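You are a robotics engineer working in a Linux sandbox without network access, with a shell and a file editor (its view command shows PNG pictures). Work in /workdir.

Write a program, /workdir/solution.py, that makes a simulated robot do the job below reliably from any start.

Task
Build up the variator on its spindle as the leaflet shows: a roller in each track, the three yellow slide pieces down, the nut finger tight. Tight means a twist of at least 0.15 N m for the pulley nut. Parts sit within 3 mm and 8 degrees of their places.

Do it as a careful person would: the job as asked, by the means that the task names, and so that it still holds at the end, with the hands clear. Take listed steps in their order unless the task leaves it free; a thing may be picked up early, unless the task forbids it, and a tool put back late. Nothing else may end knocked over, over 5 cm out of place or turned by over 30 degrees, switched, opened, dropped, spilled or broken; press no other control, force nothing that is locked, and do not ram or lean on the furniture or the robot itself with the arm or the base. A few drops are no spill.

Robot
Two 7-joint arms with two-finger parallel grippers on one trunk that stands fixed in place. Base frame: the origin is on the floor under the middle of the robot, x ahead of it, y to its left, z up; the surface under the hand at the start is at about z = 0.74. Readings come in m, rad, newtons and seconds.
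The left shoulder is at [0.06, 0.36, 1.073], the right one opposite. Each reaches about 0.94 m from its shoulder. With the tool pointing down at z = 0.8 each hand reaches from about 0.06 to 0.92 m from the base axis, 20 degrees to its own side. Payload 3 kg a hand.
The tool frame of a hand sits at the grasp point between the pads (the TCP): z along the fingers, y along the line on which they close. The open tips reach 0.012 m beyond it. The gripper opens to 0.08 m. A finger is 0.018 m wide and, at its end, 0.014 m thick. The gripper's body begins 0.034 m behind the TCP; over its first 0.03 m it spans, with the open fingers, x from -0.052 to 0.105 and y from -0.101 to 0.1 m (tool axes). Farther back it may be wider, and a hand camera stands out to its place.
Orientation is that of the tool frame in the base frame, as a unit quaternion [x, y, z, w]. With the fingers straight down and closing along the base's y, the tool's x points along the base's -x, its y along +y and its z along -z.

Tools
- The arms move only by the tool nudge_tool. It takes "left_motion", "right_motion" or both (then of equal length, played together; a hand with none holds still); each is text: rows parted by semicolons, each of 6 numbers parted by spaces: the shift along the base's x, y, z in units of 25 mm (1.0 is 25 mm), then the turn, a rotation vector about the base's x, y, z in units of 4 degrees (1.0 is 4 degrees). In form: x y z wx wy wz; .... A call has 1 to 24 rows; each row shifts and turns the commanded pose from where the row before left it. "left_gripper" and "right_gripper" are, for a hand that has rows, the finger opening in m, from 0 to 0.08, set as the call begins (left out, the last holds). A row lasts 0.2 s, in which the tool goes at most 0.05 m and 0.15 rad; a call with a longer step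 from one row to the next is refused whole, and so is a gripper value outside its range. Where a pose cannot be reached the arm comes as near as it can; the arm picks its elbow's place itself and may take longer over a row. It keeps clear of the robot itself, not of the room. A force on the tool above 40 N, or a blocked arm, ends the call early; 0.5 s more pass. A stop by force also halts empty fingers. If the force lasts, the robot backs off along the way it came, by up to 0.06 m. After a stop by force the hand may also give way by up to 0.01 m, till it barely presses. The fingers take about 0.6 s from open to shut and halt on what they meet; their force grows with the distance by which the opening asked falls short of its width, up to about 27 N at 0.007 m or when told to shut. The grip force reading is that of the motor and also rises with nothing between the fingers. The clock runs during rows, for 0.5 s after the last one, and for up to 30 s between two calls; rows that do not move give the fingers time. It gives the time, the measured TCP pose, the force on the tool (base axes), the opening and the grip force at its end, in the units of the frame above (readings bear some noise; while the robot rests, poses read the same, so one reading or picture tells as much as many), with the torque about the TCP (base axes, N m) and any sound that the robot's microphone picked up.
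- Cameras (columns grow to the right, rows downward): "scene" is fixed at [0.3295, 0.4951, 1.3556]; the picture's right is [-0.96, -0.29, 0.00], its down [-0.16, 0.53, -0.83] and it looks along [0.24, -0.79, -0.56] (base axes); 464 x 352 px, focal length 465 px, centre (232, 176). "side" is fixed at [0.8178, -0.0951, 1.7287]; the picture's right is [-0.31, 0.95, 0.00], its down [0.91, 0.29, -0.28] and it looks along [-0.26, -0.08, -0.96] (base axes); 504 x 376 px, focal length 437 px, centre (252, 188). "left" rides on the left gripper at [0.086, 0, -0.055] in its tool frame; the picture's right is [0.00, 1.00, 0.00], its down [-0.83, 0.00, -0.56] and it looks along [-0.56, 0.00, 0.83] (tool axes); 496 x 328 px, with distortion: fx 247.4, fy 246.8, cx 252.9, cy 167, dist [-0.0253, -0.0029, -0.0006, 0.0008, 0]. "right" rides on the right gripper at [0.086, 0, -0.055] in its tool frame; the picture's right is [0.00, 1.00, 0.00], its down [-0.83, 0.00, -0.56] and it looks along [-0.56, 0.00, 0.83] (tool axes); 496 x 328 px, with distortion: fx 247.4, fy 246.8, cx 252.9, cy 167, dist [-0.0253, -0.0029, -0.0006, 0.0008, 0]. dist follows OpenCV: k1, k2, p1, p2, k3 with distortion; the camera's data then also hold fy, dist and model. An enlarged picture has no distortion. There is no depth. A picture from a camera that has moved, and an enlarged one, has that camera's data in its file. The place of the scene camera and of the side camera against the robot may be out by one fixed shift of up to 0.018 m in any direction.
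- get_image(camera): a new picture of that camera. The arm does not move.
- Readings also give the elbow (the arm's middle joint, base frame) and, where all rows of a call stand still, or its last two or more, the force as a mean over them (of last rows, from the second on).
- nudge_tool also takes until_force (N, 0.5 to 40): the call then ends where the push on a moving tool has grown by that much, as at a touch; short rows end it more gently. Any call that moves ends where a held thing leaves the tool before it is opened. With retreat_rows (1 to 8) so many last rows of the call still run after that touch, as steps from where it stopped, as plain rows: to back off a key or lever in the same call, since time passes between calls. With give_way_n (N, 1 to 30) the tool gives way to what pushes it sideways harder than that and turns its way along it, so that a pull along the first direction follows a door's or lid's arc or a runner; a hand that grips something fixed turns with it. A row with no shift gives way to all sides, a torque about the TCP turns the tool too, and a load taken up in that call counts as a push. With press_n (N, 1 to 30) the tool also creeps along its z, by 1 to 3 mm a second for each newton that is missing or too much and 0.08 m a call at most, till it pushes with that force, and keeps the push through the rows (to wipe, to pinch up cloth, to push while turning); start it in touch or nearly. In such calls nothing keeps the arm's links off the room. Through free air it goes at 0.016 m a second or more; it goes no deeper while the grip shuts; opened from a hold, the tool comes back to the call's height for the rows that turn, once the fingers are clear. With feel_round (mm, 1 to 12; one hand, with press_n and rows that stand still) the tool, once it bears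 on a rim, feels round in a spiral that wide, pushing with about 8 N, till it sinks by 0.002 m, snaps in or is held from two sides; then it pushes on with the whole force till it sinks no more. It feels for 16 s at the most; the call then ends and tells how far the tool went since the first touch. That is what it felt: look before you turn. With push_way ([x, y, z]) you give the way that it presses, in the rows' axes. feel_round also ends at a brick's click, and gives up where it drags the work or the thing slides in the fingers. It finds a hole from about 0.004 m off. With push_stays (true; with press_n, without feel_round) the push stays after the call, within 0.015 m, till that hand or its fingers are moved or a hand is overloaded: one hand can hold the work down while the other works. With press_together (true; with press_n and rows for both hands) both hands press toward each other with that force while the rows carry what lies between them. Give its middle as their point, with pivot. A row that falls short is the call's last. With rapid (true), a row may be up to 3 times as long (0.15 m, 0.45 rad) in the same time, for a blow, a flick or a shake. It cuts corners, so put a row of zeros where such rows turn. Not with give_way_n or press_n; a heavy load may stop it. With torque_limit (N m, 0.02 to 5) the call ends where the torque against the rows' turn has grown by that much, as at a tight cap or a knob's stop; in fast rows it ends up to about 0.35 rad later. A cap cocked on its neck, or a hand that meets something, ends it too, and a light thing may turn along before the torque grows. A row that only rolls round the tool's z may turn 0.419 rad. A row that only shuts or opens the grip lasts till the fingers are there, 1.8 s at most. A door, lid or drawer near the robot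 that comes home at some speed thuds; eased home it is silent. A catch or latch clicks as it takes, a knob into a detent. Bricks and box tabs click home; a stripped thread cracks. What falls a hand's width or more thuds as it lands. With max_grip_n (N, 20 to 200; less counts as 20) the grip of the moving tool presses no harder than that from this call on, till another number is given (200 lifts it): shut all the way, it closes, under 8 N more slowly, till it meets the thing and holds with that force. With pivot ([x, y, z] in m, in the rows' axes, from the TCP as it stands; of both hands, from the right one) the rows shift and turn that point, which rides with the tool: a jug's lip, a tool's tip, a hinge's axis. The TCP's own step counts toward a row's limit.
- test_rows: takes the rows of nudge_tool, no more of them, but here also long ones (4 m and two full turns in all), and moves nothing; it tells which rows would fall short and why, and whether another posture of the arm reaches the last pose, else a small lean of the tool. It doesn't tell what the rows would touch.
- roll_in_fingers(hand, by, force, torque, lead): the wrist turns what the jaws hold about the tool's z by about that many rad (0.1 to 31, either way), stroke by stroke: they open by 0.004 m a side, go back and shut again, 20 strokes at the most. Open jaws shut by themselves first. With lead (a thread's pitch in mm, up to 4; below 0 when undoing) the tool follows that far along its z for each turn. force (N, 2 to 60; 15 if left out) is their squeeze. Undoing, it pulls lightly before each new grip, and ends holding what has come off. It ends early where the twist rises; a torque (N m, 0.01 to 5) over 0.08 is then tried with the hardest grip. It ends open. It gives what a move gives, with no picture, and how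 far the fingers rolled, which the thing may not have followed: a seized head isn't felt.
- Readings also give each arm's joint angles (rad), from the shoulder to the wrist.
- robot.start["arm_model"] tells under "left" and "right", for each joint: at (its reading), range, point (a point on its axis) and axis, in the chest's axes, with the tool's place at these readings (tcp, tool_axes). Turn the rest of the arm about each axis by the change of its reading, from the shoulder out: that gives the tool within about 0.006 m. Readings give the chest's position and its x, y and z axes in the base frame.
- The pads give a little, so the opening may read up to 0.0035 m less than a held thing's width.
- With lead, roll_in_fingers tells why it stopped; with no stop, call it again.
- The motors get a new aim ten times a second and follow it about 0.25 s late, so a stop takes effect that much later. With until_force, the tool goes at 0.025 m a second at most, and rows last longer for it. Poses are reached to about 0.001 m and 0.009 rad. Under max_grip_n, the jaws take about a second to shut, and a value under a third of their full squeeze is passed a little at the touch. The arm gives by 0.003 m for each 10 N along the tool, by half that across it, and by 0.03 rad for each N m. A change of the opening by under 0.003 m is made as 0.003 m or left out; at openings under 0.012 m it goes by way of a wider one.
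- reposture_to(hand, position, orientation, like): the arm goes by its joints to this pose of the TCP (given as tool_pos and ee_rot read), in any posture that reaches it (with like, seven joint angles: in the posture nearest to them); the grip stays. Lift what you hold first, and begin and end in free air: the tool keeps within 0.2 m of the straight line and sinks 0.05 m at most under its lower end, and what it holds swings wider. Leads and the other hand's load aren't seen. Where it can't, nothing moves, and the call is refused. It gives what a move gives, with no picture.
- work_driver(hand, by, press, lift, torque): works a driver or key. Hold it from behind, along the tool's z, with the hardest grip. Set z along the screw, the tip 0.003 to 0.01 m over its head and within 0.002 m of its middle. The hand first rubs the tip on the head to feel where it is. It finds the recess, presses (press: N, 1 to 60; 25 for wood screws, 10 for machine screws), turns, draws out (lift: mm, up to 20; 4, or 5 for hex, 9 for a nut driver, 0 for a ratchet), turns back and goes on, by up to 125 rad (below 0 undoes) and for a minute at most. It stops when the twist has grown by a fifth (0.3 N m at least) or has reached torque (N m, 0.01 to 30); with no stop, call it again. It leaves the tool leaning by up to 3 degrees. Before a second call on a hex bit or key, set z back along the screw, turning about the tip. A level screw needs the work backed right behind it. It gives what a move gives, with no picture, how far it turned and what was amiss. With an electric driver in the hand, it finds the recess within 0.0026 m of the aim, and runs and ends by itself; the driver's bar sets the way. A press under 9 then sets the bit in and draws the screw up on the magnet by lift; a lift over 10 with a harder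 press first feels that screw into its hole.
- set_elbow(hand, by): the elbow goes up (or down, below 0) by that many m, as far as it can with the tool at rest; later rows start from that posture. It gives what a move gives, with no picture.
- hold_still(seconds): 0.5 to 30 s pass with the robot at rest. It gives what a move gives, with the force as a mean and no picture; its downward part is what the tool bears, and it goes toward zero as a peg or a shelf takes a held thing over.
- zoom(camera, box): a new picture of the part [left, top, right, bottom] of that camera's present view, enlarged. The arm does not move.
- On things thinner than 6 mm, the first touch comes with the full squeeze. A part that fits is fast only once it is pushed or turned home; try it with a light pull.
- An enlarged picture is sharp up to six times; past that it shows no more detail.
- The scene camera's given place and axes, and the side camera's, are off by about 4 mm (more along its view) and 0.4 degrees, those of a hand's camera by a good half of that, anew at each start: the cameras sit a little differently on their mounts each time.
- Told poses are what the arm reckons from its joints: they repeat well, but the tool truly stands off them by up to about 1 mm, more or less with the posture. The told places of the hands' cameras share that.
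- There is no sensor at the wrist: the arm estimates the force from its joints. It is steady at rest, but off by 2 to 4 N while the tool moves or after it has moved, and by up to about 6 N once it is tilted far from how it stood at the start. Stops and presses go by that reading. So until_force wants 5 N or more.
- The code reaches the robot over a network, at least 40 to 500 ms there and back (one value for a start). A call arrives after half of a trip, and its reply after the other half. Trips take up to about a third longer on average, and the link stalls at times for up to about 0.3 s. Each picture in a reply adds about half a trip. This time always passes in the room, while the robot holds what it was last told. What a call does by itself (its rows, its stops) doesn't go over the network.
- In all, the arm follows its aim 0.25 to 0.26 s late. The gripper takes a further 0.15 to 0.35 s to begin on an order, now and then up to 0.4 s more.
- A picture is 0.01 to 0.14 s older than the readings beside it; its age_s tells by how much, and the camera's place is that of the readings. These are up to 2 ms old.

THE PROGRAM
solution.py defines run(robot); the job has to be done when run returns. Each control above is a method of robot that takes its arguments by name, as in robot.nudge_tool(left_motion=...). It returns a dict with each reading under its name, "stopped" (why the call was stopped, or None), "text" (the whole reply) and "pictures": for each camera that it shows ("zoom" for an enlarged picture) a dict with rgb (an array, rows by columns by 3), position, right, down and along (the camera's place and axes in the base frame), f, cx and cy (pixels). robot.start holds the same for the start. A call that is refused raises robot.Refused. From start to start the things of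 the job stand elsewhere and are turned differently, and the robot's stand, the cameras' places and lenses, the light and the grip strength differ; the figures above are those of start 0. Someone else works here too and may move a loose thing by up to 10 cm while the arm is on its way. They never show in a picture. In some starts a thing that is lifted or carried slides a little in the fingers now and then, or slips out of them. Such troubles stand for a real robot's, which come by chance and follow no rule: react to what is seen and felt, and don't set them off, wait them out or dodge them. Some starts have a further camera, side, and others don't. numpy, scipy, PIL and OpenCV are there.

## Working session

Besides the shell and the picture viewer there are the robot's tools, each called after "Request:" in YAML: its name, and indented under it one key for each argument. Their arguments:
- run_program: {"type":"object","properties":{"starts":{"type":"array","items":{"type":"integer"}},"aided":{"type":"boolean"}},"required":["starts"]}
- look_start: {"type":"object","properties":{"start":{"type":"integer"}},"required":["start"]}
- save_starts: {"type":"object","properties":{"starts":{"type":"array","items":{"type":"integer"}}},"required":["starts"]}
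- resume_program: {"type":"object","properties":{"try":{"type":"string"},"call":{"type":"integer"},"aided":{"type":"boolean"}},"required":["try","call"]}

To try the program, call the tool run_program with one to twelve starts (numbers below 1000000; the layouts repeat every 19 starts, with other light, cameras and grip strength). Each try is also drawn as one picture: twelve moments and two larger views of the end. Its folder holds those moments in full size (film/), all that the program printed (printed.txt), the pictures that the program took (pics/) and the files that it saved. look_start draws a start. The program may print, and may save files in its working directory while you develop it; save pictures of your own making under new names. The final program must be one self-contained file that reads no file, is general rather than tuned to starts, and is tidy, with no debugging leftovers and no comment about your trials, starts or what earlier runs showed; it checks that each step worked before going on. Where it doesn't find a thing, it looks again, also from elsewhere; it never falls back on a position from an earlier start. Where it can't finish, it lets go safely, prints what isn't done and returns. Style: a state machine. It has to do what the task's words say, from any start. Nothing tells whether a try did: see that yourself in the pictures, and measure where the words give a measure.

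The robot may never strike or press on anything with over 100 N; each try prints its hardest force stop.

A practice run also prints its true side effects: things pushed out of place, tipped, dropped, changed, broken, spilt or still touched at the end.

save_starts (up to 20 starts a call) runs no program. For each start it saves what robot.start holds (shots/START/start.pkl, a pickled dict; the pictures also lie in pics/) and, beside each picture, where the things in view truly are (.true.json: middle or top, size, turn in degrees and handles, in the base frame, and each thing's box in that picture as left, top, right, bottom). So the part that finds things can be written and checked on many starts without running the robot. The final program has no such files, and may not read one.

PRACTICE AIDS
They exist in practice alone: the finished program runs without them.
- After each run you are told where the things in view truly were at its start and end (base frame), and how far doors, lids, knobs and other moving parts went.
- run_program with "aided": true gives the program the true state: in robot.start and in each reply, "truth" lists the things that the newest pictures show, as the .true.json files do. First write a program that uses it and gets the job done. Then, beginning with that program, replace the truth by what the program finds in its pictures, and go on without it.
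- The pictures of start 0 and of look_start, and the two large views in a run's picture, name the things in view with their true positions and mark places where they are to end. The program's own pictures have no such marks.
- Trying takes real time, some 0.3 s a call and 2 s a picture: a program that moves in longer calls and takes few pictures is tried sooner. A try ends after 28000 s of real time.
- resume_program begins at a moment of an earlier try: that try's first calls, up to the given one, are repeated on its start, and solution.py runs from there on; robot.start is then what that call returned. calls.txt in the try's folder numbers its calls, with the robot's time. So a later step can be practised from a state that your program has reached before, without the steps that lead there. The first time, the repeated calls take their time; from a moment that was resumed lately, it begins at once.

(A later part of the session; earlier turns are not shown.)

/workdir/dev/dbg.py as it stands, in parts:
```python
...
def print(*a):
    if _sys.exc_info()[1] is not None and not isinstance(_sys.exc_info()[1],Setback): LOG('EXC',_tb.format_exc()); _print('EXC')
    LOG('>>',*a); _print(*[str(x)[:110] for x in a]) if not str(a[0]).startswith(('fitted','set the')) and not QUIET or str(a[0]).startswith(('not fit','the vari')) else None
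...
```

```bash
cd /workdir/runs; cat 047_start79/printed.txt | head -30; python3 - <<'E'
import re
for s in (79,):
    L=[l.split() for l in open(f'047_start{s}/calls.txt')]
    print(' '.join(f'{l[0]}:{l[1]}:{l[3][:4]}' for l in L if l[0].isdigit() and 440<float(l[1])<640))
E
ls 047_start79/pics/*.png | sed 's/.*\///; s/_zoom.png//' | tr '\n' ' '; cat 047_start79/pics/530_zoom.json
```

```text
fitted the boss
fitted the sliding sheave
fitted the roller
fitted the roller
take: the roller is not between the fingers
fitted the roller
fitted the roller
set the roller aside
fitted the roller
set the roller aside
fitted the roller
check: the ramp plate does not sit right
check: the ramp plate does not sit right
check: the ramp plate does not sit right
check: the ramp plate does not sit right
check: the ramp plate does not sit right
fitted the ramp plate
fitted the slide piece
set the slide piece aside
fitted the slide piece
set the slide piece aside
fitted the slide piece
fitted the washer
tightened the nut
the variator is built up and the nut is tight
251:440.3:nudg 252:442.1:nudg 253:442.6:zoom 254:443.1:zoom 255:447.7:repo 256:448.1:zoom 257:450.1:nudg 258:451.4:nudg 259:455.8:nudg 260:456.1:zoom 261:457.8:nudg 262:459.9:nudg 263:460.2:zoom 264:463.6:repo 265:466.9:nudg 266:468.1:nudg 267:469.9:nudg 268:471.8:nudg 269:474.7:repo 270:475.0:zoom 271:476.9:nudg 272:478.5:nudg 273:482.9:nudg 274:483.1:zoom 275:484.7:nudg 276:486.9:nudg 277:491.6:repo 278:494.4:nudg 279:494.8:zoom 280:495.4:zoom 281:497.7:nudg 282:499.9:nudg 283:502.1:nudg 284:503.5:nudg 285:505.1:nudg 286:506.9:nudg 287:507.3:zoom 288:507.8:zoom 289:509.6:zoom 290:511.1:zoom 291:513.3:repo 292:513.6:zoom 293:514.5:zoom 294:515.2:zoom 295:516.1:zoom 296:516.9:zoom 297:521.5:repo 298:521.9:zoom 299:526.4:repo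 300:526.7:zoom 301:530.2:repo 302:531.6:nudg 303:536.1:nudg 304:536.4:zoom 305:538.3:nudg 306:540.6:nudg 307:542.5:nudg 308:546.4:repo 309:546.8:zoom 310:548.5:nudg 311:550.8:nudg 312:554.1:nudg 313:555.6:nudg 314:557.0:nudg 315:558.8:nudg 316:560.6:repo 317:560.9:zoom 318:563.0:zoom 319:565.0:zoom 320:567.0:zoom 321:568.8:zoom 322:572.1:repo 323:573.9:repo 324:574.3:zoom 325:579.8:repo 326:580.1:zoom 327:582.4:repo 328:583.9:nudg 329:588.2:nudg 330:588.6:zoom 331:590.8:nudg 332:593.1:nudg 333:594.3:nudg 334:598.4:repo 335:598.7:zoom 336:600.3:nudg 337:602.6:nudg 338:606.1:nudg 339:607.3:nudg 340:609.9:nudg 341:611.8:nudg 342:612.1:zoom 343:615.4:repo 344:615.8:zoom 345:618.0:nudg 346:619.5:nudg 347:624.0:nudg 348:624.3:zoom 349:626.1:nudg 350:628.3:nudg 351:630.4:repo 352:630.8:zoom 353:631.6:zoom 354:634.1:nudg 355:636.3:nudg 356:638.1:nudg 357:639.6:nudg
000_left.png 000_right.png 000_scene.png 000_side.png 004_right.png 005 009 011 013 016 019 021 024 026 029 031 034 035 036 037 038 039 040 041 043 045 046 047 048 049 051 052 053 055 056 057 060 061 062 063 064 065 066 067 068 070 072 078 083 094 096 101 107 115 118 122 128 129 139 140 143 148 154 155 166 167 169 175 178 179 180 181 183 184 185 186 187 188 189 191 192 193 194 196 197 198 199 200 201 202 203 205 206 208 214 220 221 231 232 234 239 245 246 255 256 258 263 266 273 278 284 285 293 294 296 300 303 311 315 321 322 329 330 331 332 334 335 336 337 338 341 343 347 352 361 362 363 364 365 368 371 375 380 388 390 394 398 399 408 410 414 417 423 428 432 433 439 442 446 449 457 461 468 469 475 477 484 489 496 498 502 507 514 517 519 526 530 {"position": [0.5279, -0.2348, 0.9956], "right": [0.001, 1.0, -0.002], "down": [0.8282, 0.0002, 0.5605], "along": [0.5605, -0.0023, -0.8282], "f": 500.6, "cx": 249.1, "cy": 236.1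, "age_s": 0.028}
```

```bash
cd /workdir/runs; python3 - <<'E'
import cv2,numpy as np,glob
def sheet(fs,cols,path):
    ims=[]
    for f in fs:
        im=cv2.resize(cv2.imread(f),(372,246)); cv2.putText(im,f.split('/')[0][-2:]+' '+f.split('/')[-1][:3],(4,18),0,.6,(0,0,255),2); ims.append(im)
    while len(ims)%cols: ims.append(ims[0]*0)
    cv2.imwrite(path,np.vstack([np.hstack(ims[i:i+cols]) for i in range(0,len(ims),cols)]))
sheet([f'047_start79/pics/{n}_zoom.png' for n in (352,361,362,363,364,365,368,371)],4,'/tmp/m.png')
sheet([sorted(glob.glob(f'047_start{s}/pics/*_zoom.png'))[-1] for s in range(76,88)],4,'/tmp/ends.png')
E
```

```text
(no output)
```

View /tmp/m.png

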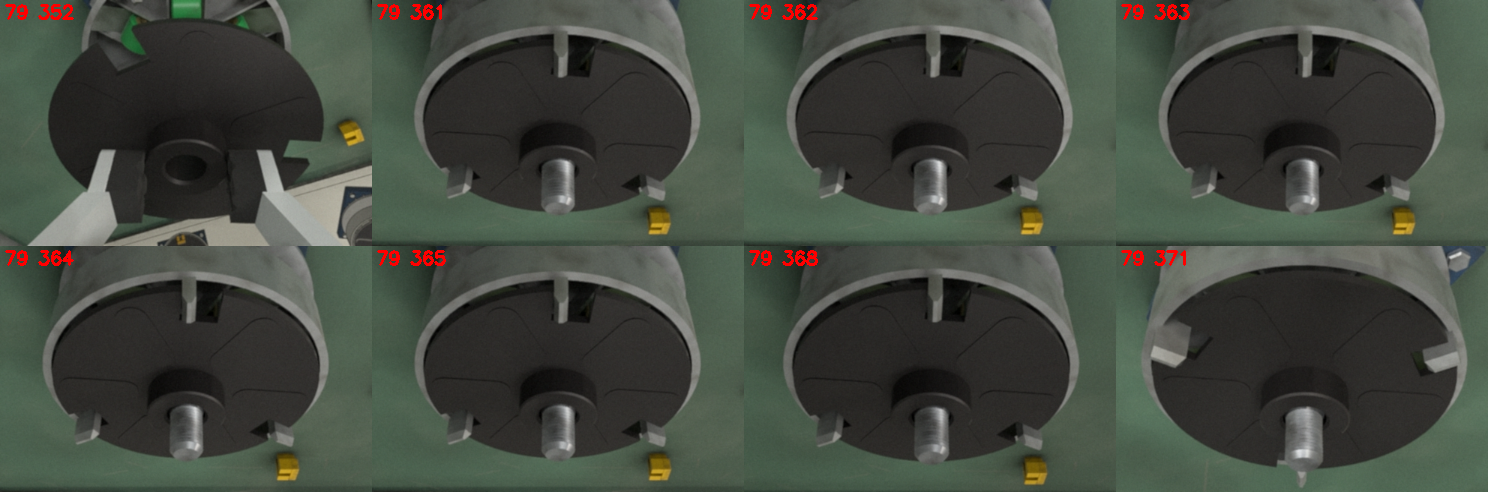

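View /tmp/ends.png

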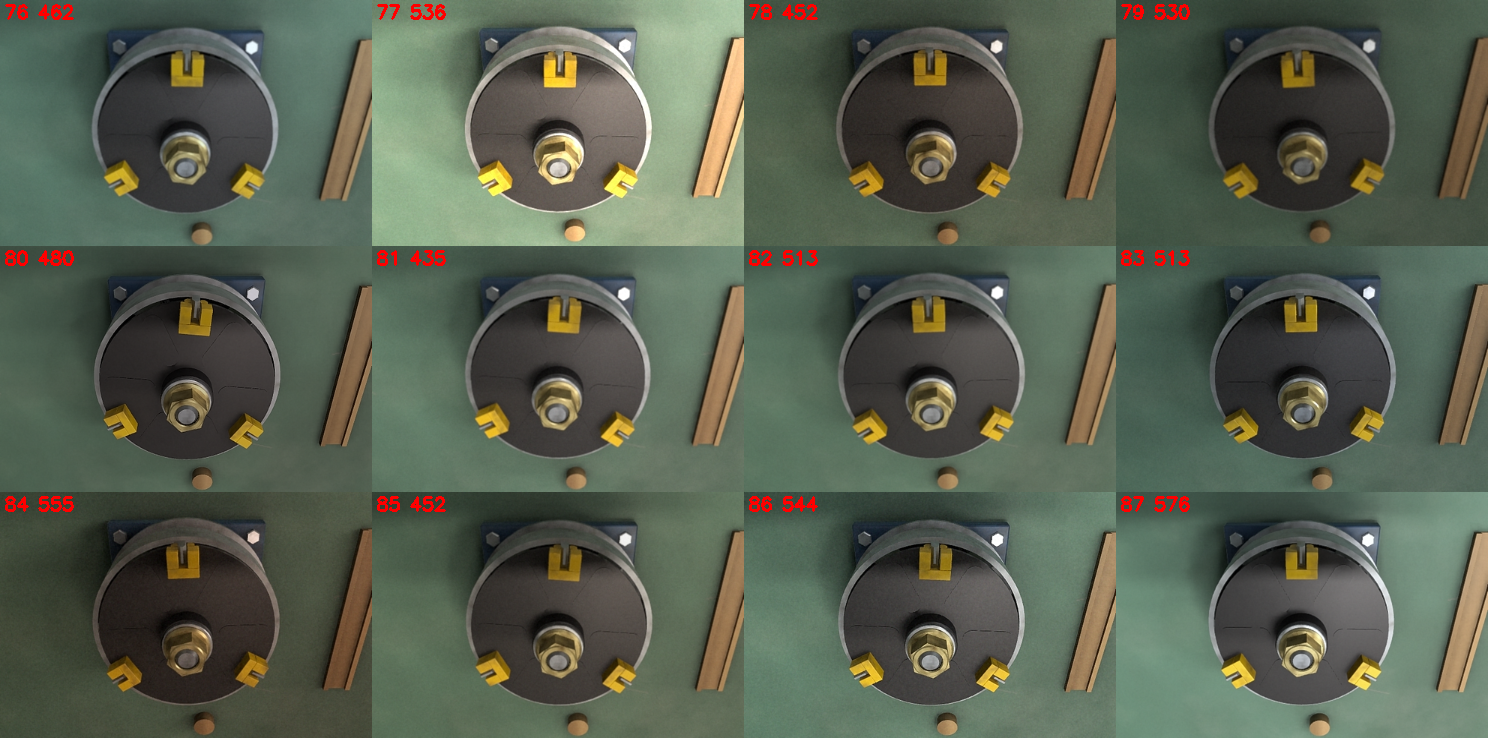

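```bash
cd /workdir/runs; python3 - <<'E'
import cv2,numpy as np,glob
def sheet(fs,cols,path,size=(248,164)):
    ims=[]
    for f in fs:
        im=cv2.resize(cv2.imread(f),size); cv2.putText(im,f.split('/')[0][-2:]+' '+f.split('/')[-1][:3],(4,18),0,.6,(0,0,255),2); ims.append(im)
    while len(ims)%cols: ims.append(ims[0]*0)
    cv2.imwrite(path,np.vstack([np.hstack(ims[i:i+cols]) for i in range(0,len(ims),cols)]))
def pics(s,a,b): return [f for f in sorted(glob.glob(f'047_start{s}/pics/*_zoom.png')) if a<=int(f.split('/')[-1][:3])<=b]
sheet(pics(76,95,150)[:12]+pics(84,352,392)[:18],6,'/tmp/m.png')
E
```

```text
(no output)
```

View /tmp/m.png

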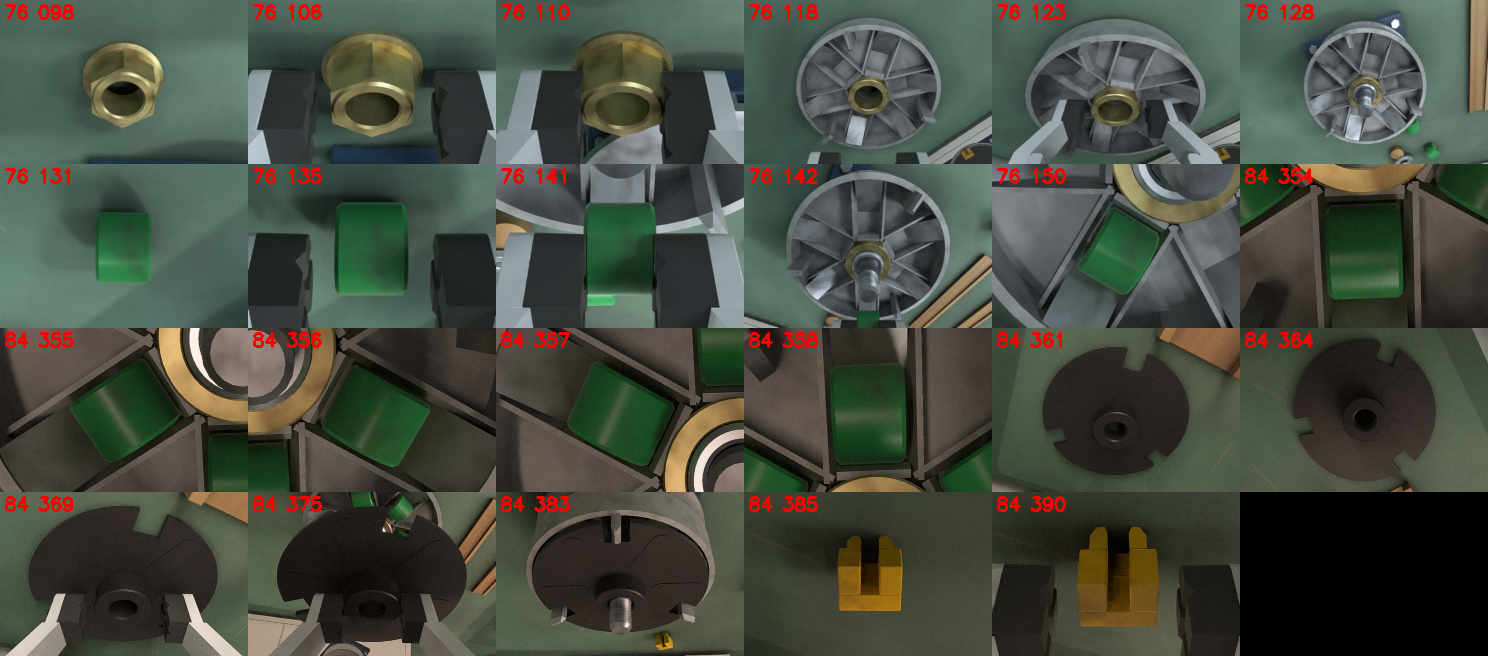

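```bash
cd /workdir; cmp solution.py runs/047_start87/solution.py && echo "identical to the tried file"; grep -ciE "pickle|open\(|truth|start [0-9]|trial" solution.py; tail -4 solution.py; cat runs/047_start{76..87}/printed.txt | grep -vE "^(fitted|set the|tightened)" | sed -E 's/[0-9]\.[0-9] mm/N mm/' | sort | uniq -c
```

```text
identical to the tried file
0


def run(robot):
    Job(robot).run()
      1 approach: the boss is not where it was
      1 approach: the roller is not where it was
      5 check: the ramp plate does not sit right
      1 fit: the part left the fingers
      1 inspect: a roller no longer sits right
      1 take: the boss is not between the fingers
      1 take: the roller is not between the fingers
      1 take: the slide piece is not between the fingers
      1 the ramp plate stopped N mm above its seat
      4 the slide piece stopped N mm above its seat
     12 the variator is built up and the nut is tight
```

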